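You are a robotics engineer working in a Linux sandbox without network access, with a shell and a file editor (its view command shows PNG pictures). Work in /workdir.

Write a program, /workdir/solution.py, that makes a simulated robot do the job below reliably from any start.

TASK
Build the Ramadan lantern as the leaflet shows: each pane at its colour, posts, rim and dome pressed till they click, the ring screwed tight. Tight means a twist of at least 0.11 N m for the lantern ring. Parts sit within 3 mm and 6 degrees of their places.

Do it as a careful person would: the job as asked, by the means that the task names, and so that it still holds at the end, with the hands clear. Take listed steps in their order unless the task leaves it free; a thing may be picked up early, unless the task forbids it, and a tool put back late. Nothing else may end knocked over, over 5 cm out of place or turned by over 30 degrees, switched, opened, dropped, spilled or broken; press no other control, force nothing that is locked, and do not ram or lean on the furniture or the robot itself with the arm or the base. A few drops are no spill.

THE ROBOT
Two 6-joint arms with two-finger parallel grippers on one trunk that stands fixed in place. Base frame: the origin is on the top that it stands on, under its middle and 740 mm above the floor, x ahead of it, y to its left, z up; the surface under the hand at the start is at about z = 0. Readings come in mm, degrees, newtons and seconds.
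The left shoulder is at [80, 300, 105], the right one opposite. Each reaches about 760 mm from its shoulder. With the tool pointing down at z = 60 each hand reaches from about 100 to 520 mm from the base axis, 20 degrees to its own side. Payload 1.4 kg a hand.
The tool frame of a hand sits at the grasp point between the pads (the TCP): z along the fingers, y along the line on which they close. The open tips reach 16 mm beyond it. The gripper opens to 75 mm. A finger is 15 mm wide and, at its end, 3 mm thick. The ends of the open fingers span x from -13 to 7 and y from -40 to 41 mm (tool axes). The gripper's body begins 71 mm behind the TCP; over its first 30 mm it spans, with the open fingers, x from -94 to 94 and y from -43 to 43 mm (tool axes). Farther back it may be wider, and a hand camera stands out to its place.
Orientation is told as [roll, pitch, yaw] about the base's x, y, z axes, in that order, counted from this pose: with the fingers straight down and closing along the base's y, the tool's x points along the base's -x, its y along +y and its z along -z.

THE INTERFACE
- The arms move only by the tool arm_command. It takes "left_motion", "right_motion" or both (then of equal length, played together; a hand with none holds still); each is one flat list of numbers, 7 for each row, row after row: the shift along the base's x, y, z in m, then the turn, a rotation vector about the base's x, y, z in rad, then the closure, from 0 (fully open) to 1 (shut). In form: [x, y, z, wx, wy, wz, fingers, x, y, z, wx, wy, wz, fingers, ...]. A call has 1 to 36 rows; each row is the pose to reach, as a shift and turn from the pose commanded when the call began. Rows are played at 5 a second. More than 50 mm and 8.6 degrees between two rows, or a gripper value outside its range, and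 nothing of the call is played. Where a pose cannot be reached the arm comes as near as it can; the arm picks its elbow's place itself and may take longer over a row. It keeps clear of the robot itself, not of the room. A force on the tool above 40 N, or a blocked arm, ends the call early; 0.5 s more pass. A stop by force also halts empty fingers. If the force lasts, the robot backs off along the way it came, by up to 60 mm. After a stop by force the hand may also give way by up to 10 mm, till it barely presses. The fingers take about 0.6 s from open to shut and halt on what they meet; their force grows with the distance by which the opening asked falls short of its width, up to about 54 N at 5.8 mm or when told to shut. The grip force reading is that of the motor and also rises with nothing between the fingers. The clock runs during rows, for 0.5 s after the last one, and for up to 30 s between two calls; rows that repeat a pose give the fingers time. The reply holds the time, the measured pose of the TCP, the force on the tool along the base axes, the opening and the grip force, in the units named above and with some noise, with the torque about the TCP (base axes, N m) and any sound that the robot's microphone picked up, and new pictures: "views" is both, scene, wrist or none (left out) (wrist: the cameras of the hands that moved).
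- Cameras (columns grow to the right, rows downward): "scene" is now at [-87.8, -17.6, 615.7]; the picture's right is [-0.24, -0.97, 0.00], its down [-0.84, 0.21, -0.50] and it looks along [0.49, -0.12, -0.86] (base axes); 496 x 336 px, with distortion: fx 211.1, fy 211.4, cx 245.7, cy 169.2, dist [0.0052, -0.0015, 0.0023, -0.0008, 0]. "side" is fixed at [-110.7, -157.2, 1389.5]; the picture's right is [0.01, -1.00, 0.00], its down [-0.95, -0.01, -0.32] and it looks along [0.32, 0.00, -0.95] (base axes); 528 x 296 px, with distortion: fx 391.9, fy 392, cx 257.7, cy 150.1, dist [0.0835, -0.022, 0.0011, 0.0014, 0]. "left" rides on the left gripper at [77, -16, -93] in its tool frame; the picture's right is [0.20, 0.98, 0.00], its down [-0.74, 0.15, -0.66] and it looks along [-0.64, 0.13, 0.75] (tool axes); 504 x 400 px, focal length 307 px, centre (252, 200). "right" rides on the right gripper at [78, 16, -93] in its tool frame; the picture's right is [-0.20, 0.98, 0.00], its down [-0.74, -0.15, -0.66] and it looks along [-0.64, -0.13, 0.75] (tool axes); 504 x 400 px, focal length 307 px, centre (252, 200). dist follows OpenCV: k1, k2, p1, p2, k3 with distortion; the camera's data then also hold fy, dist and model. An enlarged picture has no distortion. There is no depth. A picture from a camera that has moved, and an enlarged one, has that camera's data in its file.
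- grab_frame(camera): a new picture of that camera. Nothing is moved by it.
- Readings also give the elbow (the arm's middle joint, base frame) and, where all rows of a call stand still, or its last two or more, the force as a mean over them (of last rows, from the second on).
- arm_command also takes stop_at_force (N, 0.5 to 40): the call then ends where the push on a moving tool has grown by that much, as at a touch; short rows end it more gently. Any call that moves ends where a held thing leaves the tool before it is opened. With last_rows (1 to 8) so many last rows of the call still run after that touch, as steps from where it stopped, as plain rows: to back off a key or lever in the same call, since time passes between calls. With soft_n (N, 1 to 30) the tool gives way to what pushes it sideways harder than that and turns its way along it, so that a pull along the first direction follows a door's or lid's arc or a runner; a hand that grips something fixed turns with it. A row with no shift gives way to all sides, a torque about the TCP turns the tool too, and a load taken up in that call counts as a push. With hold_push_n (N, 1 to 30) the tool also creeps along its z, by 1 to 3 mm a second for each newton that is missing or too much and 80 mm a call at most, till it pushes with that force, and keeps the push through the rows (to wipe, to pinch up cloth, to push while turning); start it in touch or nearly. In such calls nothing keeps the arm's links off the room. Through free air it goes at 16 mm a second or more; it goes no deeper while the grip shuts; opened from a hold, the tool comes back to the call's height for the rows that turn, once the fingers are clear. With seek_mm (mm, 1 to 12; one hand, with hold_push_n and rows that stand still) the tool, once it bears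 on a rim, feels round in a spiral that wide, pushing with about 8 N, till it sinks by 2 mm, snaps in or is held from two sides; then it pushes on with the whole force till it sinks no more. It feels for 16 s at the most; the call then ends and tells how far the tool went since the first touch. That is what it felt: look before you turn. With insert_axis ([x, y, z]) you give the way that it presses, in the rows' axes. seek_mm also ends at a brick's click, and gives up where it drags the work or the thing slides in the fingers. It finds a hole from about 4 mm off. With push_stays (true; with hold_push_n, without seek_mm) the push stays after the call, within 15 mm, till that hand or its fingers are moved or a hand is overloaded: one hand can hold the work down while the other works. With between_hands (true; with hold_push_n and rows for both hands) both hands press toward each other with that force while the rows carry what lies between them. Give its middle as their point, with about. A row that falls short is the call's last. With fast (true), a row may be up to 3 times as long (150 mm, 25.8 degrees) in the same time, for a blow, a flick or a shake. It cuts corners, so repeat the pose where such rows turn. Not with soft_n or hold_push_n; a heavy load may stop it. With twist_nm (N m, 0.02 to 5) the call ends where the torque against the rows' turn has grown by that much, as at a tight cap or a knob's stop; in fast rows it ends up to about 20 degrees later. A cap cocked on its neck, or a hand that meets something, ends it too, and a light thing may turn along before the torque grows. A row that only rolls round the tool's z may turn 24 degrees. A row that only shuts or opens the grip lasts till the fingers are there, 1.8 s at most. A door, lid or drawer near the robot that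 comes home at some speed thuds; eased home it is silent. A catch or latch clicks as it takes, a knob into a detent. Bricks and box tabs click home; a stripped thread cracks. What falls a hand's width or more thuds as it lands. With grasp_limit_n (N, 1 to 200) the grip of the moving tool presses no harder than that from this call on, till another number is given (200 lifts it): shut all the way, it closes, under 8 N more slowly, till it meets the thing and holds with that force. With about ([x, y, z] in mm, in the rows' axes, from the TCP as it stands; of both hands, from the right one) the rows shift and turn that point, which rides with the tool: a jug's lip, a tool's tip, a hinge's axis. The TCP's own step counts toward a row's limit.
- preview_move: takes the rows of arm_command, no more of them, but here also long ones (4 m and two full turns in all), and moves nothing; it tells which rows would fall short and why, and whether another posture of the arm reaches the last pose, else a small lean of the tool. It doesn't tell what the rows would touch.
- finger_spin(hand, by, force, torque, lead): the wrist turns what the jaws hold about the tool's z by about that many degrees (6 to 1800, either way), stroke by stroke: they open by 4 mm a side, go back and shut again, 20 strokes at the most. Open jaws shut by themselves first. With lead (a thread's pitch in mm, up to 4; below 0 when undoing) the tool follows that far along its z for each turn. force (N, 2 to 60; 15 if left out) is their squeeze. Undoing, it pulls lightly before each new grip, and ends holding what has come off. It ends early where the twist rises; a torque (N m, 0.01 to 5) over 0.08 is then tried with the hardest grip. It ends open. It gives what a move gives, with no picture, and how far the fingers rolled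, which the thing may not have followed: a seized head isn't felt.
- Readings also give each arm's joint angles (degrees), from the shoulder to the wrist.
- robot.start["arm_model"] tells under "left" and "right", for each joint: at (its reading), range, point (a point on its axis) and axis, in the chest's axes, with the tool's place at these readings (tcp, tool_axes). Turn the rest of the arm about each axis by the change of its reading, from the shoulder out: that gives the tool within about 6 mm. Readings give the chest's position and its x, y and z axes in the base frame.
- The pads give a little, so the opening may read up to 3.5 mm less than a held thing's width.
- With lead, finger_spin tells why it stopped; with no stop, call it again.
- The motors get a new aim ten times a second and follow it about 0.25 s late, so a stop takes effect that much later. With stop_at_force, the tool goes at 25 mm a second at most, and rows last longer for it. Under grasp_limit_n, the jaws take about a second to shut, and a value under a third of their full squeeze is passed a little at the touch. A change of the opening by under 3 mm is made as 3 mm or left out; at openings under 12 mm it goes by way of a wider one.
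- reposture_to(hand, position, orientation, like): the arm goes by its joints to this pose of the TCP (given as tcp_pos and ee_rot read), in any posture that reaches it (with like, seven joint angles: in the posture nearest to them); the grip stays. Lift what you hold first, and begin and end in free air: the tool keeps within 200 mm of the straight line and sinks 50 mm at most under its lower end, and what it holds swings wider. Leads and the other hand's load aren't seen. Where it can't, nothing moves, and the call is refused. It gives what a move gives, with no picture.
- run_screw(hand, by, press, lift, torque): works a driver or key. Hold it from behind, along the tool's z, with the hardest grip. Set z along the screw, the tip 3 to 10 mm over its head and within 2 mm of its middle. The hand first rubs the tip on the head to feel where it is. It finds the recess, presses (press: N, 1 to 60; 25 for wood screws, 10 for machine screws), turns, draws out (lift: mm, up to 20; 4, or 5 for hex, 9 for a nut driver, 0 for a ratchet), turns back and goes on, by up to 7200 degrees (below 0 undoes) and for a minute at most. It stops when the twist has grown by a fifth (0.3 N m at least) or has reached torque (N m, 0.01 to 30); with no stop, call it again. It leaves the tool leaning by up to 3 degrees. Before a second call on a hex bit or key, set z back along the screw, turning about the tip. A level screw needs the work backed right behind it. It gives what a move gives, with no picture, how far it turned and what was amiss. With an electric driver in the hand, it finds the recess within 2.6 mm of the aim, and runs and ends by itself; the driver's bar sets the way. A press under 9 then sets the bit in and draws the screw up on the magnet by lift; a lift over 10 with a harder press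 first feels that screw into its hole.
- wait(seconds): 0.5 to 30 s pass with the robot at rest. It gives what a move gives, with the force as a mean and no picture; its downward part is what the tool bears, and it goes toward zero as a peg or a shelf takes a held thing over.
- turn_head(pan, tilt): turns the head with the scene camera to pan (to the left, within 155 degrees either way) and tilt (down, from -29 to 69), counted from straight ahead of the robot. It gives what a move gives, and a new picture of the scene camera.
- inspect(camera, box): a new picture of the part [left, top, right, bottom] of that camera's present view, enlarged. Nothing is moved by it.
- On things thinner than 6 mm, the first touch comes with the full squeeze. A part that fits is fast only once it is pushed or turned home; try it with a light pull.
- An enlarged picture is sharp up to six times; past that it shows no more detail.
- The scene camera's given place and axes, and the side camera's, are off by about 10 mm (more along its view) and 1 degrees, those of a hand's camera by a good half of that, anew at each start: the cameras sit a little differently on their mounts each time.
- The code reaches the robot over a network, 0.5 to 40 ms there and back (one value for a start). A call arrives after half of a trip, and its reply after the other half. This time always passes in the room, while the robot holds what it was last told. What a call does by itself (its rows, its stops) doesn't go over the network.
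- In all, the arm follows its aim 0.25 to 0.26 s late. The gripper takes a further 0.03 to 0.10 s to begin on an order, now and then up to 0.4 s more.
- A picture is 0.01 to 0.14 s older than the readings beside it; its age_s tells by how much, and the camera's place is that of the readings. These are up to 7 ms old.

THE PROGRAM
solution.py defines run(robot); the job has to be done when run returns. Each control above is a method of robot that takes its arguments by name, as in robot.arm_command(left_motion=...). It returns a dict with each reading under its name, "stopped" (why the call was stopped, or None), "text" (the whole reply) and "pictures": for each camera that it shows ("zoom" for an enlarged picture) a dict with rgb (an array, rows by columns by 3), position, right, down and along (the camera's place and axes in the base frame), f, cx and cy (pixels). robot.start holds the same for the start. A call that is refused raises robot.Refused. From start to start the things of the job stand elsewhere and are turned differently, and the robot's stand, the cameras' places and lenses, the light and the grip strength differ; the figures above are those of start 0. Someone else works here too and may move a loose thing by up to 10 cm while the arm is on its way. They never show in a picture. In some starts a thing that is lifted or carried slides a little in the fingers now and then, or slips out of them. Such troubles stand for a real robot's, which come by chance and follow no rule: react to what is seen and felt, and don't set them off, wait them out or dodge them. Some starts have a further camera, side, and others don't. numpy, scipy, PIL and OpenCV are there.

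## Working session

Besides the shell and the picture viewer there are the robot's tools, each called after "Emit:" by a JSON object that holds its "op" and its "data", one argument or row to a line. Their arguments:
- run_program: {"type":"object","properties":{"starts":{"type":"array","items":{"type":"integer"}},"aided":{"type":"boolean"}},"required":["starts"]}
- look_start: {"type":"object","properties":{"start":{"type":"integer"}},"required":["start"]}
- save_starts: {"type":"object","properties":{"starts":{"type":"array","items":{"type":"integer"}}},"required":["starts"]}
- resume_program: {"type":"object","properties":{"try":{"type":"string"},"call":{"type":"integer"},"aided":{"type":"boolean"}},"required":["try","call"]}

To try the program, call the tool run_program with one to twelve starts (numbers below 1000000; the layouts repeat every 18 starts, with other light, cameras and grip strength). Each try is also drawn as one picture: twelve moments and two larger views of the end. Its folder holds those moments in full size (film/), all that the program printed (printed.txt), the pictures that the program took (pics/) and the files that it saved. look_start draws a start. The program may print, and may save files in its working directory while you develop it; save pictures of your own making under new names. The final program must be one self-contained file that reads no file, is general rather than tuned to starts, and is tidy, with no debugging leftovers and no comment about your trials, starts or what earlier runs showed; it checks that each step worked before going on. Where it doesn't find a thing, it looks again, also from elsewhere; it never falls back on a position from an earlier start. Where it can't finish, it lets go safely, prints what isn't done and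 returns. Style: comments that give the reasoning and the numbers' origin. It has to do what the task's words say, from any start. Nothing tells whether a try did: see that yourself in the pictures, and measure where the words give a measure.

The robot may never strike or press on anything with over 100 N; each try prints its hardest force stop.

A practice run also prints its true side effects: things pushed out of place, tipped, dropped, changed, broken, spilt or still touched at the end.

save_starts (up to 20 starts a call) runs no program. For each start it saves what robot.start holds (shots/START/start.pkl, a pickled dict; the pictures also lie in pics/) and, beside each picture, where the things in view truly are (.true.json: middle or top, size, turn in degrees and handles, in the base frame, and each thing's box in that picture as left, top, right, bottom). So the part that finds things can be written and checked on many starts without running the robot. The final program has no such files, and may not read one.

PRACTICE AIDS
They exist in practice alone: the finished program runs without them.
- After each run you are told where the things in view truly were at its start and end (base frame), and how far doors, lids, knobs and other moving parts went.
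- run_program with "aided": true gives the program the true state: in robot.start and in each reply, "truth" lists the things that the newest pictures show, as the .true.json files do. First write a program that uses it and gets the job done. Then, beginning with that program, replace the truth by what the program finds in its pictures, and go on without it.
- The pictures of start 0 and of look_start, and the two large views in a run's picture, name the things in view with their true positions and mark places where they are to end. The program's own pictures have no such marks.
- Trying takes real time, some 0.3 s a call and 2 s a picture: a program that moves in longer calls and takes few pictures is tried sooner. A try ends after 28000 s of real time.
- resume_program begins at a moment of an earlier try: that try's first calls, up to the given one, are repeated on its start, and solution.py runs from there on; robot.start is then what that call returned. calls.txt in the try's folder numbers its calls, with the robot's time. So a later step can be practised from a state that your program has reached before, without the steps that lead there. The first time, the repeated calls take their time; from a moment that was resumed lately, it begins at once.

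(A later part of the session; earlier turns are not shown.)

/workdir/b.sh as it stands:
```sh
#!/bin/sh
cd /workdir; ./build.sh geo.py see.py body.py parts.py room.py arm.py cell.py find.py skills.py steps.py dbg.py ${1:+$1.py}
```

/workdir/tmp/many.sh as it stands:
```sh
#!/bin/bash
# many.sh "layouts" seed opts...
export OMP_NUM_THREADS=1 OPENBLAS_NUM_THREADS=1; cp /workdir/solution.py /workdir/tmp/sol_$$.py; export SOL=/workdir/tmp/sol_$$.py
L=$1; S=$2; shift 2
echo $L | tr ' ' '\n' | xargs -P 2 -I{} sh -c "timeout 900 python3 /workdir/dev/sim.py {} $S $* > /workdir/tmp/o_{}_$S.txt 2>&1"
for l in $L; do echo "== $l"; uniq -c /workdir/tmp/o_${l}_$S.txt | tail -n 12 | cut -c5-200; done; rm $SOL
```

```bash
cd /workdir; grep -E "WANT|grasp|closed|lifted|TROUBLE|TEXT|see (left|right) ring|candidate" runs/062_start1087/log.txt | cut -c1-200
```

```text
c777 WANT 18 0 
c779 see right ring [144.2 -356.2 15.9 -102.4 -0.5 -92.1] [0.4 -1.4 -5.6 -0.4 -0.2 -0.6] 0.87 292 #1@779
c779 grasp ring right [3.4 -10.4 7.6 180 87 -72.] [-32.5 0.8 135.2 66 7.5 30.2] 
c781 see right ring [143.8 -355.6 16.8 -102.4 -0.6 -92.1] [-0.54 -0.84 -0.6 -0.01 -0.03 -0.13] 0.91 302 #2@781
c783 see right ring [144.1 -355.4 16.8 -102.6 -0.5 -92.] [-0.29 -0.03 0.27 -0.13 -0.09 0.06] 0.91 361 #3@783
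c784   TEXT ["right hand out of reach, approached as far as the arm can: row 4 (row 4: the arm would meet the robot's body; short by 5.0 mm and 0.0 degrees)"] 
c784 TROUBLE ring the right arm fell short: out of reach follow:1008 < line:1058 < settle:1065 < take:1649 < grab:1695 < shift:2099 < guarded:2737 
c787 see right ring [142.8 -356.4 15.5 -102.5 -0.6 -91.9] [1.1 1.53 -0.93 0.05 -0.11 -0.12] 0.86 292 #4@787
c789 see right ring [144.4 -356.1 15.5 -102 -0.7 -92.1] [-0.41 -0.33 1.59 0.52 0.31 -0.04] 0.86 293 #5@789
c789 grasp ring right [3.4 -10.4 7.6 180 87 -72.] [-32.4 0.4 135.5 65.7 7.5 30.2] 
c791 see right ring [143.7 -355.6 16.5 -102.4 -0.7 -92.1] [-0.41 -0.83 -0.92 -0.4 -0.05 0.03] 0.92 312 #6@791
c793 see right ring [144.1 -355.4 16.8 -102.6 -0.6 -91.8] [-0.18 -0.37 0.28 -0.21 -0.33 0.07] 0.92 357 #7@793
c794   TEXT ["right hand out of reach, approached as far as the arm can: row 3 (row 3: the arm would meet the robot's body; short by 5.0 mm and 0.0 degrees)"] 
c794 TROUBLE ring the right arm fell short: out of reach follow:1008 < line:1058 < settle:1065 < take:1649 < grab:1695 < shift:2099 < guarded:2737 
c797 see right ring [142.2 -355.3 15.5 -102.7 -0.4 -91.9] [-0.08 1.64 -1.52 -0.12 0.07 0.2] 0.86 287 #8@797
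c799 see right ring [142.4 -355 15.3 -102.6 -0.3 -92.2] [-0.31 0.19 0.18 0.07 0.31 0.1] 0.84 282 #9@799
c799 grasp ring right [3.4 -10.4 7.6 180 87 -72.] [-32.5 0.8 135.6 65.9 7.5 30.2] 
c801 see right ring [143.4 -356 16.7 -102.6 -0.4 -91.8] [0.95 -1.6 0.74 0.03 -0.4 -0.17] 0.92 297 #10@801
c803 see right ring [143.8 -356.1 16.8 -102.6 -0.6 -91.8] [0.07 -0.14 0.33 -0.02 -0.01 -0.15] 0.91 361 #11@803
c805 at grasp [-1.5 1.32 -0.09 0.18 -0.06 -0.28] 
c806 closed 20.60 58.10 
c807 lifted 20.60 
c813 see right ring [272.3 -368.3 12.9 -102.8 -1.5 -119.8] [1.18 0.72 -1.55 -0.82 0.16 -1.47] 0.87 272 #12@813
c813 WANT -18 30 
c815 see right ring [272.9 -368.8 12.8 -102.9 -2.7 -119.1] [0.16 0.03 0.77 -0.07 -0.5 -1.33] 0.89 297 #13@815
c815 grasp ring right [-1.4 -8.7 -0.6 0 48 81.] [-5.8 -19.3 146.9 28.2 -19.7 -14.] 
c817 see right ring [275.3 -368.4 12.9 -102.2 -3.8 -119.4] [-1.46 -0.67 1.84 0.65 0.58 -1.04] 0.93 250 #14@817
c819 see right ring [276.7 -368.4 14.2 -102.2 -4.2 -119.] [-0.64 -1.49 0.85 0.07 -0.34 -0.43] 0.88 281 #15@819
c820 at grasp [-0.6 0.35 1.06 0.15 -0.02 -0.67] 
c821 closed 20.80 57.90 
c822 lifted 20.80 
c828 see right ring [249 -431.9 13.3 -102.4 1.7 -119.6] [1 -1.2 5.8 -0.4 -0.7 1.6] 0.96 249 #16@828
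c828 WANT 9 45 
c830 see right ring [249 -432.3 14.3 -102 2.1 -119.5] [0.35 -1.01 -0.01 0.39 -0.22 0.27] 0.87 268 #17@830
c830 grasp ring right [1.1 -6.7 -2.7 0 33 99.] [-48.5 -35.3 161.9 11.1 19.6 5.] 
c832 see right ring [248.4 -432.2 13 -102.5 2 -119.8] [0.21 1.33 -0.26 -0.54 0.35 0.04] 0.88 199 #18@832
c834 see right ring [249.5 -432.1 14.2 -102.6 2 -120.1] [-0.58 -1.33 0.6 -0.06 0.3 -0.] 0.99 327 #19@834
c835 at grasp [0.36 0.21 0.39 0.1 -0.21 0.14] 
c836 closed 20.80 58.00 
c837 lifted 20.80 
c845 see right ring [297.5 215 9.3 -102.8 -1.4 -29.5] [-0.9 3.8 1.1 -0.8 -0.2 -1.5] 0.94 212 #20@845
c845 WANT -18 -15 
c848 see left ring [297.1 215.1 15.8 -101.6 -2.2 -29.1] [-0.2 -6.2 -1.6 1.2 -0.2 -0.9] 0.93 314 #21@848
c848 grasp ring left [-3.4 -10.4 7.6 180 87 -108.] [6.2 -3.4 138.5 36.1 -23.4 57.6] 
c850 see left ring [297.7 214.2 14.3 -101.7 -2.2 -28.8] [0.96 1.63 -0.19 -0.03 -0.32 -0.03] 0.89 280 #22@850
c852 see left ring [298 212.9 14.3 -101.7 -2.3 -29.1] [0.79 0.16 -0.93 -0.01 0.3 -0.06] 0.92 344 #23@852
c853 at grasp [-0.13 0.9 0.01 -0.09 -0.08 0.23] 
c854 closed 20.60 58.10 
c855 lifted 20.60 
c861 see left ring [268.4 220 14.1 -102.3 1.9 -90.3] [0 -0.2 -2.9 -0.3 -0.2 2.] 0.88 290 #24@861
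c861 WANT 18 30 
c863 see left ring [270.2 220.5 14.7 -102.7 3 -90.9] [-0.53 -0.98 1.6 -0.34 0.43 1.15] 0.88 294 #25@863
c863 grasp ring left [1.4 -8.7 -0.6 0 48 99.] [-34 -16.4 144.1 31.6 23.8 23.6] 
c865 see left ring [270.6 219.1 13.2 -102.6 3.5 -90.8] [1.45 1.29 0.75 0.1 -0.27 0.52] 0.95 254 #26@865
c867 see left ring [271.6 219.6 13.2 -102.2 3.8 -91.2] [-0.5 -0.13 1 0.45 0.32 0.33] 0.94 302 #27@867
c868 at grasp [0.58 1.38 -0.08 0.04 -0.24 0.4] 
c869 closed 21.00 58.10 
c870 lifted 20.80 
c876 see left ring [288.1 279.6 11.5 -102.7 -2.2 -88.6] [0.4 1.4 2.3 -0.6 -0.9 -2.5] 0.98 259 #28@876
c876 WANT 0 -30 
c878 see left ring [288.3 280.4 12.6 -102.6 -2.8 -88.5] [-0.78 -1.19 -0.02 0.09 0.09 -0.56] 0.89 281 #29@878
c878 grasp ring left [0 -10.9 7.6 180 87 -90.] [-1.7 21.6 107.8 66 -3.5 2.3] 
c880 see left ring [287.1 279.7 14.5 -102.3 -2.8 -88.5] [0.79 -1.52 -1.69 0.3 -0.05 -0.] 0.87 276 #30@880
c882 see left ring [288.5 278.8 14.7 -102.2 -2.8 -88.8] [0.9 -0.46 1.32 0.06 0.34 0.03] 0.91 331 #31@882
c883 at grasp [0.94 -0.44 -0.68 0.07 -0.15 0.21] 
c884 closed 21.00 58.00 
c885 lifted 21.00 
c886   TEXT ['stopped in row 4 (left hand): the held thing left the tool; the commanded pose is now the measured one'] 
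c886 TROUBLE ring the left arm fell short: stopped in row 4 (left hand): the held thing left the tool; the commanded pose is now the measured one follow:1008 < travel:1031 < put_down:2076 < shift:2101
c898 candidate ring 0.56 0.64 166 
c900 see left ring [292 269.2 14.1 -101.9 -0.1 -81.1] [0.3 -0.5 -1.5 0.1 -2.9 -0.7] 0.74 246 #33@900
c900 grasp ring left [0 -10.9 7.6 180 87 -90.] [-2.8 21.4 107.4 65.9 -3.1 11.2] 
c902 see left ring [291.7 265.5 14.7 -102.3 0.2 -77.8] [3.6 -0.4 -1 -0.4 -3.3 -0.3] 0.69 212 #34@902
c904 see left ring [292.3 263.3 14.7 -102.6 1.1 -74.] [2.3 0 0.1 -0.4 -3.9 0.1] 0.64 228 #35@904
c906 at grasp [-1 -1.1 -3.1 0.4 -0.6 0.2] 
c907 closed 21.00 57.80 
c908 lifted 21.00 
c914 see left ring [244.7 174.3 14.7 -102.2 1.7 -120.6] [-2.2 -1.1 -1.2 -0.2 0.2 1.8] 0.88 290 #36@914
```

```bash
cd /workdir && ./b.sh && (tmp/many.sh "3 8" 206 rand=1 drop=post 2>&1 | tail -24 | cut -c1-150); python3 final.py; wc -l solution.py; grep -n -i -E "start [0-9]|starts|trial|earlier run|tried|debug|DBG|note\(|open\(|pickle|truth|TODO|layout" solution.py | cut -c1-170; sed -n 1,30p solution.py
```

```text
== 3
  1 LAYOUT base 190 111 pane rack 440 459 rim 273 298 dome 281 -50 candle 295 565 crown 228 -352 ring 234 -239 yaw -21
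  1    SIM 589 FELL post from 65 [378.  34.   0.] [-1.  0.  0.]
  1 post: the left arm fell short: the held thing left the tool
  3    SIM 675 HIT other arm
  1    SIM 676 HIT other arm
  1 BUILT
  1 real 324 sim 1315 calls 969 arm 107 pics 35
  1 RESULT 3 206 in base: 17 snapped 8 twist 0.27
== 8
  1 LAYOUT base 190 -38 pane rack 440 309 rim 273 148 dome 360 -224 candle 303 407 crown 263 -168 ring 247 -492 yaw -21
  1    SIM 504 FELL post from 50 [317. -76.   0.] [-1.  0.  0.]
  1 post: the right arm fell short: the held thing left the tool
  3    SIM 540 HIT other arm
  1    SIM 541 HIT other arm
  1 BUILT
  1 real 299 sim 1220 calls 936 arm 104 pics 34
  1 RESULT 8 206 in base: 17 snapped 8 twist 0.28
undefined set()
2644 lines; long: []
2643 solution.py
1386:    # The long sides of a loose post fit wherever it is taken to end, so several places along it are tried.
1879:    for tried, nudge in enumerate(NUDGES):
1881:        if tried == 1:      # the head looks down steeply, and sees little of gold on gold
"""Builds the Ramadan lantern in the leaflet's order: candle, panes, posts, rim, dome, crown and ring.

The arms are soft and their readings are off by millimetres, so nothing is placed by the readings alone:
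  - The robot first measures its own errors, by looking at things on the table with all three cameras.
  - Each part is found by fitting its outline to pictures, and seen once more just before it is taken.
  - Over the lantern, the held part and the lantern are fitted in the same pictures. The part is rubbed into its
    opening and pressed till the microphone hears its click; then it is let go and seen to sit in its place.
  - A step that fails is begun again, once the part has been found anew.
"""
import collections
import contextlib
import functools
import itertools
import math

import cv2
import numpy as np
from scipy.optimize import linear_sum_assignment
from scipy.sparse.csgraph import dijkstra
from scipy.spatial import ConvexHull
from scipy.spatial.distance import cdist
from scipy.spatial.transform import Rotation as Rot

# ---------------------------------------------------------------- poses (mm, degrees, 4 x 4 matrices)

X, Y, Z = np.eye(3)


def shifted(x=0.0, y=0.0, z=0.0):
    T = np.zeros(np.broadcast(x, y, z).shape + (4, 4)) + np.eye(4)
```

```bash
cd /workdir && cp solution.py tmp/final_A.py && md5sum solution.py
```

```text
b834dc4d279f41c28e93f51f7b30a3d5  solution.py
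```

Emit:
{"op": "run_program", "data": {
  "starts": [1096,1097,1098,1099,1100,1101,1102,1103,1104,1105,1106,1107],
  "aided": false
}}

```text
start 1096: the program ran to its end; ended at 1539 s after 978 calls; force stops 0; side effects: none; picture: runs/063_start1096/film.png
truly, at the start (base frame, mm): lantern base middle [330.0, -135.0, 19.0], turned -90.0 degrees; lantern candle middle [284.0, 222.0, 29.0], turned 12.0 degrees; red pane middle [459.0, 322.0, 56.0], turned -2.0 degrees; green pane middle [456.0, 242.0, 56.0], turned -2.0 degrees; blue pane middle [453.0, 162.0, 56.0], turned -2.0 degrees; red pane middle [458.0, 282.0, 56.0], turned -2.0 degrees; green pane middle [455.0, 202.0, 56.0], turned -2.0 degrees; blue pane middle [451.0, 122.0, 56.0], turned -2.0 degrees; lantern crown middle [286.0, -419.0, 6.0], turned -9.0 degrees; lantern post middle [451.0, 41.0, 54.0], turned -91.0 degrees; lantern post middle [450.0, 1.0, 54.0], turned -91.0 degrees; lantern post middle [449.0, -39.0, 54.0], turned -91.0 degrees; lantern post middle [449.0, -79.0, 54.0], turned -91.0 degrees; lantern post middle [448.0, -119.0, 54.0], turned -91.0 degrees; lantern post middle [448.0, -159.0, 54.0], turned -91.0 degrees; lantern rim middle [257.0, 70.0, 8.0], turned 175.0 degrees
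truly, at the end (base frame, mm): lantern base middle [222.0, 33.0, 19.0], turned -119.0 degrees; lantern candle middle [222.0, 33.0, 45.0], turned -33.0 degrees; red pane middle [264.0, 10.0, 67.0], turned -119.0 degrees; green pane middle [263.0, 59.0, 67.0], turned -59.0 degrees; blue pane middle [223.0, -15.0, 67.0], turned 1.0 degrees; red pane middle [179.0, 57.0, 67.0], turned -118.0 degrees; green pane middle [180.0, 8.0, 67.0], turned -58.0 degrees; blue pane middle [221.0, 82.0, 67.0], turned 1.0 degrees; lantern crown middle [221.0, 33.0, 208.0], turned 73.0 degrees; lantern post middle [192.0, 81.0, 79.0], turned -121.0 degrees; lantern post middle [166.0, 32.0, 79.0], turned -31.0 degrees; lantern post middle [248.0, 83.0, 79.0], turned -65.0 degrees; lantern post middle [195.0, -16.0, 79.0], turned -59.0 degrees; lantern post middle [277.0, 35.0, 79.0], turned -45.0 degrees; lantern post middle [251.0, -14.0, 79.0], turned -73.0 degrees; lantern rim middle [222.0, 33.0, 128.0], turned -179.0 degrees
The lantern is built.

start 1097: the program ran to its end; ended at 1763 s after 1106 calls; force stops 0; side effects: none; picture: runs/063_start1097/film.png
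truly, at the start (base frame, mm): lantern base middle [315.0, -125.0, 19.0], turned -100.0 degrees; lantern candle middle [518.0, 267.0, 29.0], turned 108.0 degrees; red pane middle [446.0, 340.0, 56.0], turned 1.0 degrees; green pane middle [448.0, 260.0, 56.0], turned 1.0 degrees; blue pane middle [450.0, 180.0, 56.0], turned 1.0 degrees; red pane middle [447.0, 300.0, 56.0], turned 1.0 degrees; green pane middle [449.0, 220.0, 56.0], turned 1.0 degrees; blue pane middle [451.0, 140.0, 56.0], turned 1.0 degrees; lantern crown middle [352.0, -279.0, 6.0], turned -8.0 degrees; lantern post middle [453.0, 40.0, 54.0], turned -90.0 degrees; lantern post middle [453.0, 0.0, 54.0], turned -90.0 degrees; lantern post middle [453.0, -40.0, 54.0], turned -90.0 degrees; lantern post middle [453.0, -80.0, 54.0], turned -90.0 degrees; lantern post middle [453.0, -120.0, 54.0], turned -90.0 degrees; lantern post middle [453.0, -160.0, 54.0], turned -90.0 degrees; lantern rim middle [189.0, 49.0, 8.0], turned 7.0 degrees
truly, at the end (base frame, mm): lantern base middle [233.0, 29.0, 19.0], turned -120.0 degrees; lantern candle middle [233.0, 29.0, 45.0], turned -40.0 degrees; red pane middle [191.0, 54.0, 67.0], turned -120.0 degrees; green pane middle [191.0, 5.0, 67.0], turned -60.0 degrees; blue pane middle [233.0, 75.0, 67.0], turned 0.0 degrees; red pane middle [275.0, 5.0, 67.0], turned -120.0 degrees; green pane middle [275.0, 53.0, 67.0], turned -60.0 degrees; blue pane middle [232.0, -20.0, 67.0], turned 0.0 degrees; lantern crown middle [232.0, 29.0, 208.0], turned 52.0 degrees; lantern post middle [205.0, 78.0, 79.0], turned -121.0 degrees; lantern post middle [177.0, 29.0, 79.0], turned -46.0 degrees; lantern post middle [261.0, 78.0, 79.0], turned -63.0 degrees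; lantern post middle [205.0, -19.0, 79.0], turned -44.0 degrees; lantern post middle [289.0, 29.0, 79.0], turned -36.0 degrees; lantern post middle [261.0, -19.0, 79.0], turned -61.0 degrees; lantern rim middle [233.0, 29.0, 128.0], turned 0.0 degrees
candle: the left arm fell short: stopped in row 4 (left hand): the held thing left the tool; the commanded pose is now the measured one
candle: the candle is not seen in the hand
candle: the candle is not seen in the hand
candle: the candle is not seen in the hand
dome: the dome is not seen in its place
The lantern is built.

start 1098: the program ran to its end; ended at 1663 s after 1059 calls; force stops 0; side effects: none; picture: runs/063_start1098/film.png
truly, at the start (base frame, mm): lantern base middle [305.0, -109.0, 19.0], turned -88.0 degrees; lantern candle middle [269.0, 176.0, 29.0], turned -149.0 degrees; red pane middle [491.0, 302.0, 56.0], turned -7.0 degrees; green pane middle [481.0, 223.0, 56.0], turned -7.0 degrees; blue pane middle [472.0, 143.0, 56.0], turned -7.0 degrees; red pane middle [486.0, 262.0, 56.0], turned -7.0 degrees; green pane middle [477.0, 183.0, 56.0], turned -7.0 degrees; blue pane middle [467.0, 104.0, 56.0], turned -7.0 degrees; lantern crown middle [304.0, -291.0, 6.0], turned 144.0 degrees; lantern post middle [453.0, 40.0, 54.0], turned -90.0 degrees; lantern post middle [453.0, 0.0, 54.0], turned -90.0 degrees; lantern post middle [453.0, -40.0, 54.0], turned -90.0 degrees; lantern post middle [453.0, -80.0, 54.0], turned -90.0 degrees; lantern post middle [453.0, -120.0, 54.0], turned -90.0 degrees; lantern post middle [453.0, -160.0, 54.0], turned -90.0 degrees; lantern rim middle [195.0, 69.0, 8.0], turned 10.0 degrees
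truly, at the end (base frame, mm): lantern base middle [211.0, 18.0, 19.0], turned -62.0 degrees; lantern candle middle [211.0, 18.0, 45.0], turned 92.0 degrees; red pane middle [254.0, 41.0, 67.0], turned -62.0 degrees; green pane middle [209.0, -31.0, 67.0], turned -2.0 degrees; blue pane middle [252.0, -8.0, 67.0], turned -123.0 degrees; red pane middle [168.0, -5.0, 67.0], turned -61.0 degrees; green pane middle [212.0, 66.0, 67.0], turned -2.0 degrees; blue pane middle [170.0, 43.0, 67.0], turned -122.0 degrees; lantern crown middle [210.0, 17.0, 208.0], turned -165.0 degrees; lantern post middle [184.0, 67.0, 79.0], turned -135.0 degrees; lantern post middle [155.0, 20.0, 79.0], turned -32.0 degrees; lantern post middle [240.0, 65.0, 79.0], turned -71.0 degrees; lantern post middle [181.0, -30.0, 79.0], turned -62.0 degrees; lantern post middle [266.0, 16.0, 79.0], turned -30.0 degrees; lantern post middle [237.0, -32.0, 79.0], turned -92.0 degrees; lantern rim middle [211.0, 18.0, 128.0], turned -3.0 degrees
The lantern is built.

start 1099: the program ran to its end; ended at 1371 s after 906 calls; force stops 0; side effects: none; picture: runs/063_start1099/film.png
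truly, at the start (base frame, mm): lantern base middle [302.0, -129.0, 19.0], turned 74.0 degrees; lantern candle middle [433.0, 89.0, 29.0], turned 12.0 degrees; red pane middle [449.0, 343.0, 56.0], turned 2.0 degrees; green pane middle [452.0, 263.0, 56.0], turned 2.0 degrees; blue pane middle [455.0, 183.0, 56.0], turned 2.0 degrees; red pane middle [450.0, 303.0, 56.0], turned 2.0 degrees; green pane middle [453.0, 223.0, 56.0], turned 2.0 degrees; blue pane middle [457.0, 143.0, 56.0], turned 2.0 degrees; lantern crown middle [249.0, -297.0, 6.0], turned 169.0 degrees; lantern post middle [453.0, 40.0, 54.0], turned -90.0 degrees; lantern post middle [453.0, 0.0, 54.0], turned -90.0 degrees; lantern post middle [453.0, -40.0, 54.0], turned -90.0 degrees; lantern post middle [453.0, -80.0, 54.0], turned -90.0 degrees; lantern post middle [453.0, -120.0, 54.0], turned -90.0 degrees; lantern post middle [453.0, -160.0, 54.0], turned -90.0 degrees; lantern rim middle [288.0, 89.0, 8.0], turned -101.0 degrees
truly, at the end (base frame, mm): lantern base middle [223.0, 30.0, 19.0], turned 50.0 degrees; lantern candle middle [223.0, 31.0, 45.0], turned 8.0 degrees; red pane middle [262.0, -2.0, 67.0], turned -130.0 degrees; green pane middle [272.0, 48.0, 67.0], turned -70.0 degrees; blue pane middle [232.0, 81.0, 67.0], turned -10.0 degrees; red pane middle [188.0, 59.0, 67.0], turned -130.0 degrees; green pane middle [180.0, 14.0, 67.0], turned -70.0 degrees; blue pane middle [215.0, -17.0, 67.0], turned -10.0 degrees; lantern crown middle [249.0, -297.0, 6.0], turned 169.0 degrees; lantern post middle [256.0, 40.0, 73.0], turned 159.0 degrees; lantern post middle [168.0, 40.0, 79.0], turned -70.0 degrees; lantern post middle [259.0, 73.0, 79.0], turned -55.0 degrees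; lantern post middle [188.0, -13.0, 79.0], turned -56.0 degrees; lantern post middle [279.0, 21.0, 79.0], turned -24.0 degrees; lantern post middle [243.0, -22.0, 79.0], turned -85.0 degrees; lantern rim middle [283.0, 237.0, 8.0], turned -59.0 degrees
rim: the rim is not where it was
post: the left arm cannot follow a straight line there
post: the left arm fell short: stopped in row 20 (left hand): the held thing left the tool; the commanded pose is now the measured one
post: the post is nowhere to be seen
post: the post is nowhere to be seen
post: the post is nowhere to be seen
post: the post is nowhere to be seen
post: the post is nowhere to be seen
post: the post is nowhere to be seen
Giving up: no success with the post in 8 tries. Not done: post, rim, dome, crown, ring, the clicks, tightening the ring.

start 1100: the program ran to its end; ended at 1634 s after 1035 calls; force stops 0; side effects: none; picture: runs/063_start1100/film.png
truly, at the start (base frame, mm): lantern base middle [262.0, -160.0, 19.0], turned 87.0 degrees; lantern candle middle [375.0, 224.0, 29.0], turned 178.0 degrees; red pane middle [477.0, 298.0, 56.0], turned -3.0 degrees; green pane middle [473.0, 218.0, 56.0], turned -3.0 degrees; blue pane middle [469.0, 138.0, 56.0], turned -3.0 degrees; red pane middle [475.0, 258.0, 56.0], turned -3.0 degrees; green pane middle [471.0, 178.0, 56.0], turned -3.0 degrees; blue pane middle [467.0, 98.0, 56.0], turned -3.0 degrees; lantern crown middle [373.0, -533.0, 6.0], turned 126.0 degrees; lantern post middle [453.0, 40.0, 54.0], turned -90.0 degrees; lantern post middle [453.0, 0.0, 54.0], turned -90.0 degrees; lantern post middle [453.0, -40.0, 54.0], turned -90.0 degrees; lantern post middle [453.0, -80.0, 54.0], turned -90.0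 degrees; lantern post middle [453.0, -120.0, 54.0], turned -90.0 degrees; lantern post middle [453.0, -160.0, 54.0], turned -90.0 degrees; lantern rim middle [278.0, 38.0, 8.0], turned -92.0 degrees
truly, at the end (base frame, mm): lantern base middle [191.0, 4.0, 19.0], turned 111.0 degrees; lantern candle middle [192.0, 3.0, 45.0], turned -171.0 degrees; red pane middle [147.0, -14.0, 67.0], turned -69.0 degrees; green pane middle [199.0, 52.0, 67.0], turned -9.0 degrees; blue pane middle [153.0, 34.0, 67.0], turned -129.0 degrees; red pane middle [237.0, 21.0, 67.0], turned -69.0 degrees; green pane middle [184.0, -44.0, 67.0], turned -8.0 degrees; blue pane middle [229.0, -27.0, 67.0], turned -128.0 degrees; lantern crown middle [192.0, 4.0, 208.0], turned -143.0 degrees; lantern post middle [171.0, 56.0, 79.0], turned -126.0 degrees; lantern post middle [136.0, 12.0, 79.0], turned -143.0 degrees; lantern post middle [226.0, 47.0, 79.0], turned -100.0 degrees; lantern post middle [157.0, -40.0, 79.0], turned -69.0 degrees; lantern post middle [247.0, -5.0, 79.0], turned -46.0 degrees; lantern post middle [212.0, -49.0, 79.0], turned -98.0 degrees; lantern rim middle [191.0, 4.0, 128.0], turned -128.0 degrees
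post: the right arm fell short: stopped in row 6 (right hand): the held thing left the tool; the commanded pose is now the measured one
dome: the right arm fell short: stopped in row 4 (right hand): the held thing left the tool; the commanded pose is now the measured one
ring: the right arm fell short: stopped in row 4 (right hand): the held thing left the tool; the commanded pose is now the measured one
ring: the right arm fell short: stopped in row 3 (right hand): the held thing left the tool; the commanded pose is now the measured one
ring: the ring is nowhere to be seen
The lantern is built.

start 1101: the program ran to its end; ended at 1605 s after 1114 calls; force stops 0; side effects: none; picture: runs/063_start1101/film.png
truly, at the start (base frame, mm): lantern base middle [257.0, 16.0, 19.0], turned 168.0 degrees; lantern candle middle [284.0, 441.0, 29.0], turned 124.0 degrees; red pane middle [471.0, 497.0, 56.0], turned -11.0 degrees; green pane middle [456.0, 419.0, 56.0], turned -11.0 degrees; blue pane middle [441.0, 340.0, 56.0], turned -11.0 degrees; red pane middle [464.0, 458.0, 56.0], turned -11.0 degrees; green pane middle [448.0, 379.0, 56.0], turned -11.0 degrees; blue pane middle [433.0, 301.0, 56.0], turned -11.0 degrees; lantern crown middle [352.0, -250.0, 6.0], turned -19.0 degrees; lantern post middle [453.0, 240.0, 54.0], turned -90.0 degrees; lantern post middle [453.0, 200.0, 54.0], turned -90.0 degrees; lantern post middle [453.0, 160.0, 54.0], turned -90.0 degrees; lantern post middle [453.0, 120.0, 54.0], turned -90.0 degrees; lantern post middle [453.0, 80.0, 54.0], turned -90.0 degrees; lantern post middle [453.0, 40.0, 54.0], turned -90.0 degrees; lantern rim middle [230.0, 259.0, 8.0], turned 95.0 degrees
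truly, at the end (base frame, mm): lantern base middle [240.0, 23.0, 19.0], turned 175.0 degrees; lantern candle middle [239.0, 23.0, 45.0], turned 23.0 degrees; red pane middle [244.0, 71.0, 67.0], turned -5.0 degrees; green pane middle [200.0, 50.0, 67.0], turned -125.0 degrees; blue pane middle [196.0, 2.0, 67.0], turned -65.0 degrees; red pane middle [235.0, -26.0, 67.0], turned -5.0 degrees; green pane middle [279.0, -5.0, 67.0], turned -125.0 degrees; blue pane middle [283.0, 43.0, 67.0], turned -65.0 degrees; lantern crown middle [240.0, 22.0, 208.0], turned 22.0 degrees; lantern post middle [216.0, 74.0, 79.0], turned -80.0 degrees; lantern post middle [184.0, 28.0, 79.0], turned -170.0 degrees; lantern post middle [272.0, 69.0, 79.0], turned -125.0 degrees; lantern post middle [208.0, -23.0, 79.0], turned 14.0 degrees; lantern post middle [295.0, 18.0, 79.0], turned -153.0 degrees; lantern post middle [263.0, -28.0, 79.0], turned -140.0 degrees; lantern rim middle [240.0, 23.0, 128.0], turned -4.0 degrees
post: the fingers missed the post
post: the post is not where it was
post: the post is not where it was
The lantern is built.

start 1102: the program ran to its end; ended at 1962 s after 1228 calls; force stops 0; side effects: none; picture: runs/063_start1102/film.png
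truly, at the start (base frame, mm): lantern base middle [313.0, -123.0, 19.0], turned 115.0 degrees; lantern candle middle [408.0, 395.0, 29.0], turned -99.0 degrees; red pane middle [474.0, 304.0, 56.0], turned 2.0 degrees; green pane middle [477.0, 224.0, 56.0], turned 2.0 degrees; blue pane middle [480.0, 145.0, 56.0], turned 2.0 degrees; red pane middle [476.0, 264.0, 56.0], turned 2.0 degrees; green pane middle [478.0, 185.0, 56.0], turned 2.0 degrees; blue pane middle [481.0, 105.0, 56.0], turned 2.0 degrees; lantern crown middle [336.0, -607.0, 6.0], turned -35.0 degrees; lantern post middle [453.0, 40.0, 54.0], turned -90.0 degrees; lantern post middle [453.0, 0.0, 54.0], turned -90.0 degrees; lantern post middle [453.0, -40.0, 54.0], turned -90.0 degrees; lantern post middle [453.0, -80.0, 54.0], turned -90.0 degrees; lantern post middle [453.0, -120.0, 54.0], turned -90.0 degrees; lantern post middle [453.0, -160.0, 54.0], turned -90.0 degrees; lantern rim middle [219.0, 78.0, 8.0], turned 111.0 degrees
truly, at the end (base frame, mm): lantern base middle [227.0, 11.0, 19.0], turned 116.0 degrees; lantern candle middle [227.0, 11.0, 45.0], turned -101.0 degrees; red pane middle [183.0, -10.0, 67.0], turned -64.0 degrees; green pane middle [223.0, -38.0, 67.0], turned -4.0 degrees; blue pane middle [184.0, 39.0, 67.0], turned -124.0 degrees; red pane middle [268.0, 31.0, 67.0], turned -64.0 degrees; green pane middle [231.0, 59.0, 67.0], turned -4.0 degrees; blue pane middle [267.0, -17.0, 67.0], turned -124.0 degrees; lantern crown middle [226.0, 11.0, 208.0], turned 20.0 degrees; lantern post middle [202.0, 61.0, 79.0], turned 101.0 degrees; lantern post middle [171.0, 15.0, 79.0], turned -141.0 degrees; lantern post middle [258.0, 57.0, 79.0], turned -63.0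 degrees; lantern post middle [195.0, -36.0, 79.0], turned -63.0 degrees; lantern rim middle [227.0, 11.0, 128.0], turned 55.0 degrees; lantern dome middle [227.0, 11.0, 175.0], turned 115.0 degrees; lantern ring middle [227.0, 11.0, 241.0], turned 157.0 degrees
rim: the rim is not where it was
candle: the left arm fell short: stopped in row 3 (left hand): the held thing left the tool; the commanded pose is now the measured one
candle: the candle is not seen in the hand
candle: the candle is not seen in the hand
candle: the candle is not seen in the hand
post: the fingers missed the post
post: the left arm cannot follow a straight line there
ring: the right arm fell short: stopped in row 5 (right hand): the held thing left the tool; the commanded pose is now the measured one
The lantern is built.

start 1103: the program ran to its end; ended at 1485 s after 968 calls; force stops 0; side effects: none; picture: runs/063_start1103/film.png
truly, at the start (base frame, mm): lantern base middle [271.0, -156.0, 19.0], turned -176.0 degrees; lantern candle middle [120.0, -113.0, 29.0], turned 83.0 degrees; red pane middle [454.0, 340.0, 56.0], turned 1.0 degrees; green pane middle [455.0, 260.0, 56.0], turned 1.0 degrees; blue pane middle [457.0, 180.0, 56.0], turned 1.0 degrees; red pane middle [454.0, 300.0, 56.0], turned 1.0 degrees; green pane middle [456.0, 220.0, 56.0], turned 1.0 degrees; blue pane middle [457.0, 140.0, 56.0], turned 1.0 degrees; lantern crown middle [268.0, -445.0, 6.0], turned -149.0 degrees; lantern post middle [453.0, 40.0, 54.0], turned -90.0 degrees; lantern post middle [453.0, 0.0, 54.0], turned -90.0 degrees; lantern post middle [453.0, -40.0, 54.0], turned -90.0 degrees; lantern post middle [453.0, -80.0, 54.0], turned -90.0 degrees; lantern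 post middle [453.0, -120.0, 54.0], turned -90.0 degrees; lantern post middle [453.0, -160.0, 54.0], turned -90.0 degrees; lantern rim middle [329.0, 20.0, 8.0], turned -88.0 degrees
truly, at the end (base frame, mm): lantern base middle [216.0, 43.0, 19.0], turned -178.0 degrees; lantern candle middle [217.0, 42.0, 45.0], turned 71.0 degrees; red pane middle [215.0, 91.0, 67.0], turned 2.0 degrees; green pane middle [176.0, 64.0, 67.0], turned -118.0 degrees; blue pane middle [178.0, 18.0, 67.0], turned -58.0 degrees; red pane middle [219.0, -6.0, 67.0], turned 2.0 degrees; green pane middle [259.0, 20.0, 67.0], turned -118.0 degrees; blue pane middle [255.0, 67.0, 67.0], turned -58.0 degrees; lantern crown middle [216.0, 43.0, 208.0], turned -52.0 degrees; lantern post middle [187.0, 90.0, 79.0], turned -119.0 degrees; lantern post middle [161.0, 40.0, 79.0], turned -28.0 degrees; lantern post middle [243.0, 92.0, 79.0], turned -59.0 degrees; lantern post middle [190.0, -7.0, 79.0], turned -58.0 degrees; lantern post middle [272.0, 45.0, 79.0], turned -43.0 degrees; lantern post middle [246.0, -5.0, 79.0], turned -75.0 degrees; lantern rim middle [216.0, 43.0, 128.0], turned -118.0 degrees
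The lantern is built.

start 1104: the program ran to its end; ended at 1585 s after 1041 calls; force stops 0; side effects: none; picture: runs/063_start1104/film.png
truly, at the start (base frame, mm): lantern base middle [268.0, -181.0, 19.0], turned -163.0 degrees; lantern candle middle [365.0, 203.0, 29.0], turned 119.0 degrees; red pane middle [455.0, 297.0, 56.0], turned 3.0 degrees; green pane middle [459.0, 217.0, 56.0], turned 3.0 degrees; blue pane middle [464.0, 137.0, 56.0], turned 3.0 degrees; red pane middle [457.0, 257.0, 56.0], turned 3.0 degrees; green pane middle [462.0, 177.0, 56.0], turned 3.0 degrees; blue pane middle [466.0, 97.0, 56.0], turned 3.0 degrees; lantern crown middle [366.0, -334.0, 6.0], turned 116.0 degrees; lantern post middle [455.0, 40.0, 54.0], turned -89.0 degrees; lantern post middle [456.0, 0.0, 54.0], turned -89.0 degrees; lantern post middle [457.0, -40.0, 54.0], turned -89.0 degrees; lantern post middle [458.0, -80.0, 54.0], turned -89.0 degrees; lantern post middle [459.0, -120.0, 54.0], turned -89.0 degrees; lantern post middle [459.0, -160.0, 54.0], turned -89.0 degrees; lantern rim middle [233.0, 86.0, 8.0], turned -70.0 degrees
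truly, at the end (base frame, mm): lantern base middle [187.0, 1.0, 19.0], turned 173.0 degrees; lantern candle middle [187.0, 1.0, 45.0], turned -155.0 degrees; red pane middle [194.0, 49.0, 67.0], turned -7.0 degrees; green pane middle [149.0, 30.0, 67.0], turned -127.0 degrees; blue pane middle [232.0, 19.0, 67.0], turned -67.0 degrees; red pane middle [181.0, -48.0, 67.0], turned -7.0 degrees; green pane middle [226.0, -29.0, 67.0], turned -127.0 degrees; blue pane middle [142.0, -18.0, 67.0], turned -67.0 degrees; lantern crown middle [187.0, 1.0, 208.0], turned 179.0 degrees; lantern post middle [166.0, 52.0, 79.0], turned -128.0 degrees; lantern post middle [132.0, 8.0, 79.0], turned -53.0 degrees; lantern post middle [221.0, 45.0, 79.0], turned -67.0 degrees; lantern post middle [154.0, -44.0, 79.0], turned -65.0 degrees; lantern post middle [243.0, -6.0, 79.0], turned -53.0 degrees; lantern post middle [209.0, -51.0, 79.0], turned -67.0 degrees; lantern rim middle [187.0, 1.0, 128.0], turned -67.0 degrees
The lantern is built.

start 1105: the program ran to its end; ended at 2136 s after 1409 calls; force stops 0; side effects: none; picture: runs/063_start1105/film.png
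truly, at the start (base frame, mm): lantern base middle [240.0, -121.0, 19.0], turned -20.0 degrees; lantern candle middle [514.0, 118.0, 29.0], turned -102.0 degrees; red pane middle [448.0, 348.0, 56.0], turned 0.0 degrees; green pane middle [448.0, 268.0, 56.0], turned 0.0 degrees; blue pane middle [448.0, 188.0, 56.0], turned 0.0 degrees; red pane middle [448.0, 308.0, 56.0], turned 0.0 degrees; green pane middle [448.0, 228.0, 56.0], turned 0.0 degrees; blue pane middle [448.0, 148.0, 56.0], turned 0.0 degrees; lantern crown middle [359.0, -493.0, 6.0], turned 47.0 degrees; lantern post middle [453.0, 40.0, 54.0], turned -90.0 degrees; lantern post middle [453.0, 0.0, 54.0], turned -90.0 degrees; lantern post middle [453.0, -40.0, 54.0], turned -90.0 degrees; lantern post middle [453.0, -80.0, 54.0], turned -90.0 degrees; lantern post middle [453.0, -120.0, 54.0], turned -90.0 degrees; lantern post middle [453.0, -160.0, 54.0], turned -90.0 degrees; lantern rim middle [326.0, 75.0, 8.0], turned -81.0 degrees
truly, at the end (base frame, mm): lantern base middle [190.0, -10.0, 19.0], turned -9.0 degrees; lantern candle middle [189.0, -10.0, 45.0], turned -141.0 degrees; red pane middle [181.0, -61.0, 67.0], turned -9.0 degrees; green pane middle [227.0, -41.0, 67.0], turned -129.0 degrees; blue pane middle [144.0, -28.0, 67.0], turned -69.0 degrees; red pane middle [197.0, 37.0, 67.0], turned -9.0 degrees; green pane middle [150.0, 22.0, 67.0], turned -129.0 degrees; blue pane middle [235.0, 7.0, 67.0], turned -69.0 degrees; lantern crown middle [189.0, -10.0, 208.0], turned 133.0 degrees; lantern post middle [170.0, 42.0, 79.0], turned -132.0 degrees; lantern post middle [134.0, -1.0, 79.0], turned -26.0 degrees; lantern post middle [225.0, 33.0, 79.0], turned -74.0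 degrees; lantern post middle [154.0, -54.0, 79.0], turned -69.0 degrees; lantern post middle [245.0, -19.0, 79.0], turned -39.0 degrees; lantern post middle [209.0, -63.0, 79.0], turned -97.0 degrees; lantern rim middle [190.0, -10.0, 128.0], turned -129.0 degrees
ring: the ring's thread does not catch
ring: the ring's thread does not catch
The lantern is built.

start 1106: the program ran to its end; ended at 1485 s after 970 calls; force stops 0; side effects: none; picture: runs/063_start1106/film.png
truly, at the start (base frame, mm): lantern base middle [333.0, -105.0, 19.0], turned -90.0 degrees; lantern candle middle [404.0, 435.0, 29.0], turned 116.0 degrees; red pane middle [453.0, 343.0, 56.0], turned 0.0 degrees; green pane middle [453.0, 263.0, 56.0], turned 0.0 degrees; blue pane middle [453.0, 183.0, 56.0], turned 0.0 degrees; red pane middle [453.0, 303.0, 56.0], turned 0.0 degrees; green pane middle [453.0, 223.0, 56.0], turned 0.0 degrees; blue pane middle [453.0, 143.0, 56.0], turned 0.0 degrees; lantern crown middle [308.0, -540.0, 6.0], turned -146.0 degrees; lantern post middle [453.0, 90.0, 54.0], turned -90.0 degrees; lantern post middle [453.0, 50.0, 54.0], turned -90.0 degrees; lantern post middle [453.0, 10.0, 54.0], turned -90.0 degrees; lantern post middle [453.0, -30.0, 54.0], turned -90.0 degrees; lantern post middle [453.0, -70.0, 54.0], turned -90.0 degrees; lantern post middle [453.0, -110.0, 54.0], turned -90.0 degrees; lantern rim middle [299.0, 162.0, 8.0], turned -133.0 degrees
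truly, at the end (base frame, mm): lantern base middle [208.0, 16.0, 19.0], turned -64.0 degrees; lantern candle middle [207.0, 15.0, 45.0], turned 52.0 degrees; red pane middle [164.0, -5.0, 67.0], turned -64.0 degrees; green pane middle [204.0, -32.0, 67.0], turned -5.0 degrees; blue pane middle [167.0, 43.0, 67.0], turned -125.0 degrees; red pane middle [254.0, 38.0, 67.0], turned -64.0 degrees; green pane middle [211.0, 64.0, 67.0], turned -5.0 degrees; blue pane middle [248.0, -12.0, 67.0], turned -124.0 degrees; lantern crown middle [208.0, 16.0, 208.0], turned -55.0 degrees; lantern post middle [183.0, 66.0, 79.0], turned -125.0 degrees; lantern post middle [152.0, 20.0, 79.0], turned -154.0 degrees; lantern post middle [239.0, 62.0, 79.0], turned -96.0 degrees; lantern post middle [176.0, -30.0, 79.0], turned -68.0 degrees; lantern post middle [263.0, 12.0, 79.0], turned -44.0 degrees; lantern rim middle [208.0, 16.0, 128.0], turned 176.0 degrees; lantern dome middle [208.0, 16.0, 175.0], turned -124.0 degrees
The lantern is built.

start 1107: the program ran to its end; ended at 1699 s after 1090 calls; force stops 0; side effects: none; picture: runs/063_start1107/film.png
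truly, at the start (base frame, mm): lantern base middle [333.0, -150.0, 19.0], turned -89.0 degrees; lantern candle middle [452.0, 387.0, 29.0], turned 102.0 degrees; red pane middle [448.0, 324.0, 56.0], turned 6.0 degrees; green pane middle [456.0, 244.0, 56.0], turned 6.0 degrees; blue pane middle [464.0, 164.0, 56.0], turned 6.0 degrees; red pane middle [452.0, 284.0, 56.0], turned 6.0 degrees; green pane middle [460.0, 204.0, 56.0], turned 6.0 degrees; blue pane middle [467.0, 125.0, 56.0], turned 6.0 degrees; lantern crown middle [361.0, -423.0, 6.0], turned 61.0 degrees; lantern post middle [453.0, 40.0, 54.0], turned -90.0 degrees; lantern post middle [453.0, 0.0, 54.0], turned -90.0 degrees; lantern post middle [453.0, -40.0, 54.0], turned -90.0 degrees; lantern post middle [453.0, -80.0, 54.0], turned -90.0 degrees; lantern post middle [453.0, -120.0, 54.0], turned -90.0 degrees; lantern post middle [453.0, -160.0, 54.0], turned -90.0 degrees; lantern rim middle [288.0, 43.0, 8.0], turned -90.0 degrees
truly, at the end (base frame, mm): lantern base middle [227.0, 36.0, 19.0], turned -114.0 degrees; lantern candle middle [227.0, 36.0, 45.0], turned 43.0 degrees; red pane middle [183.0, 56.0, 67.0], turned -114.0 degrees; green pane middle [266.0, 65.0, 67.0], turned -54.0 degrees; blue pane middle [223.0, 85.0, 67.0], turned 6.0 degrees; red pane middle [272.0, 16.0, 67.0], turned -114.0 degrees; green pane middle [188.0, 7.0, 67.0], turned -54.0 degrees; blue pane middle [232.0, -12.0, 67.0], turned 6.0 degrees; lantern crown middle [228.0, 36.0, 208.0], turned 158.0 degrees; lantern post middle [195.0, 81.0, 79.0], turned -127.0 degrees; lantern post middle [250.0, 87.0, 79.0], turned -86.0 degrees; lantern post middle [172.0, 30.0, 79.0], turned -24.0 degrees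; lantern post middle [283.0, 42.0, 79.0], turned -40.0 degrees; lantern post middle [205.0, -15.0, 79.0], turned -40.0 degrees; lantern post middle [260.0, -9.0, 79.0], turned -55.0 degrees; lantern rim middle [227.0, 36.0, 128.0], turned -55.0 degrees
base: the base is not at its site
dome: the right arm fell short: stopped in row 7 (right hand): the held thing left the tool; the commanded pose is now the measured one
The lantern is built.
```

```bash
cd /workdir && md5sum solution.py tmp/final_A.py
ls runs/063_start1099 | head; ls runs/063_start1099/film; ls runs/063_start1099/pics | wc -l; grep -n -v -E "inspect$|arm_command$" runs/063_start1099/calls.txt | head -20 | cut -c1-200; tail -2 runs/063_start1099/calls.txt
```

```text
b834dc4d279f41c28e93f51f7b30a3d5  solution.py
b834dc4d279f41c28e93f51f7b30a3d5  tmp/final_A.py
calls.txt
film
film.png
pics
printed.txt
solution.py
00_0s.png
01_39s.png
02_86s.png
03_155s.png
04_224s.png
05_315s.png
06_439s.png
07_621s.png
08_812s.png
09_1004s.png
10_1173s.png
11_1371s.png
968
3:3 5.0 s turn_head
905 1368.0 s arm_command
906 1371.2 s arm_command
```

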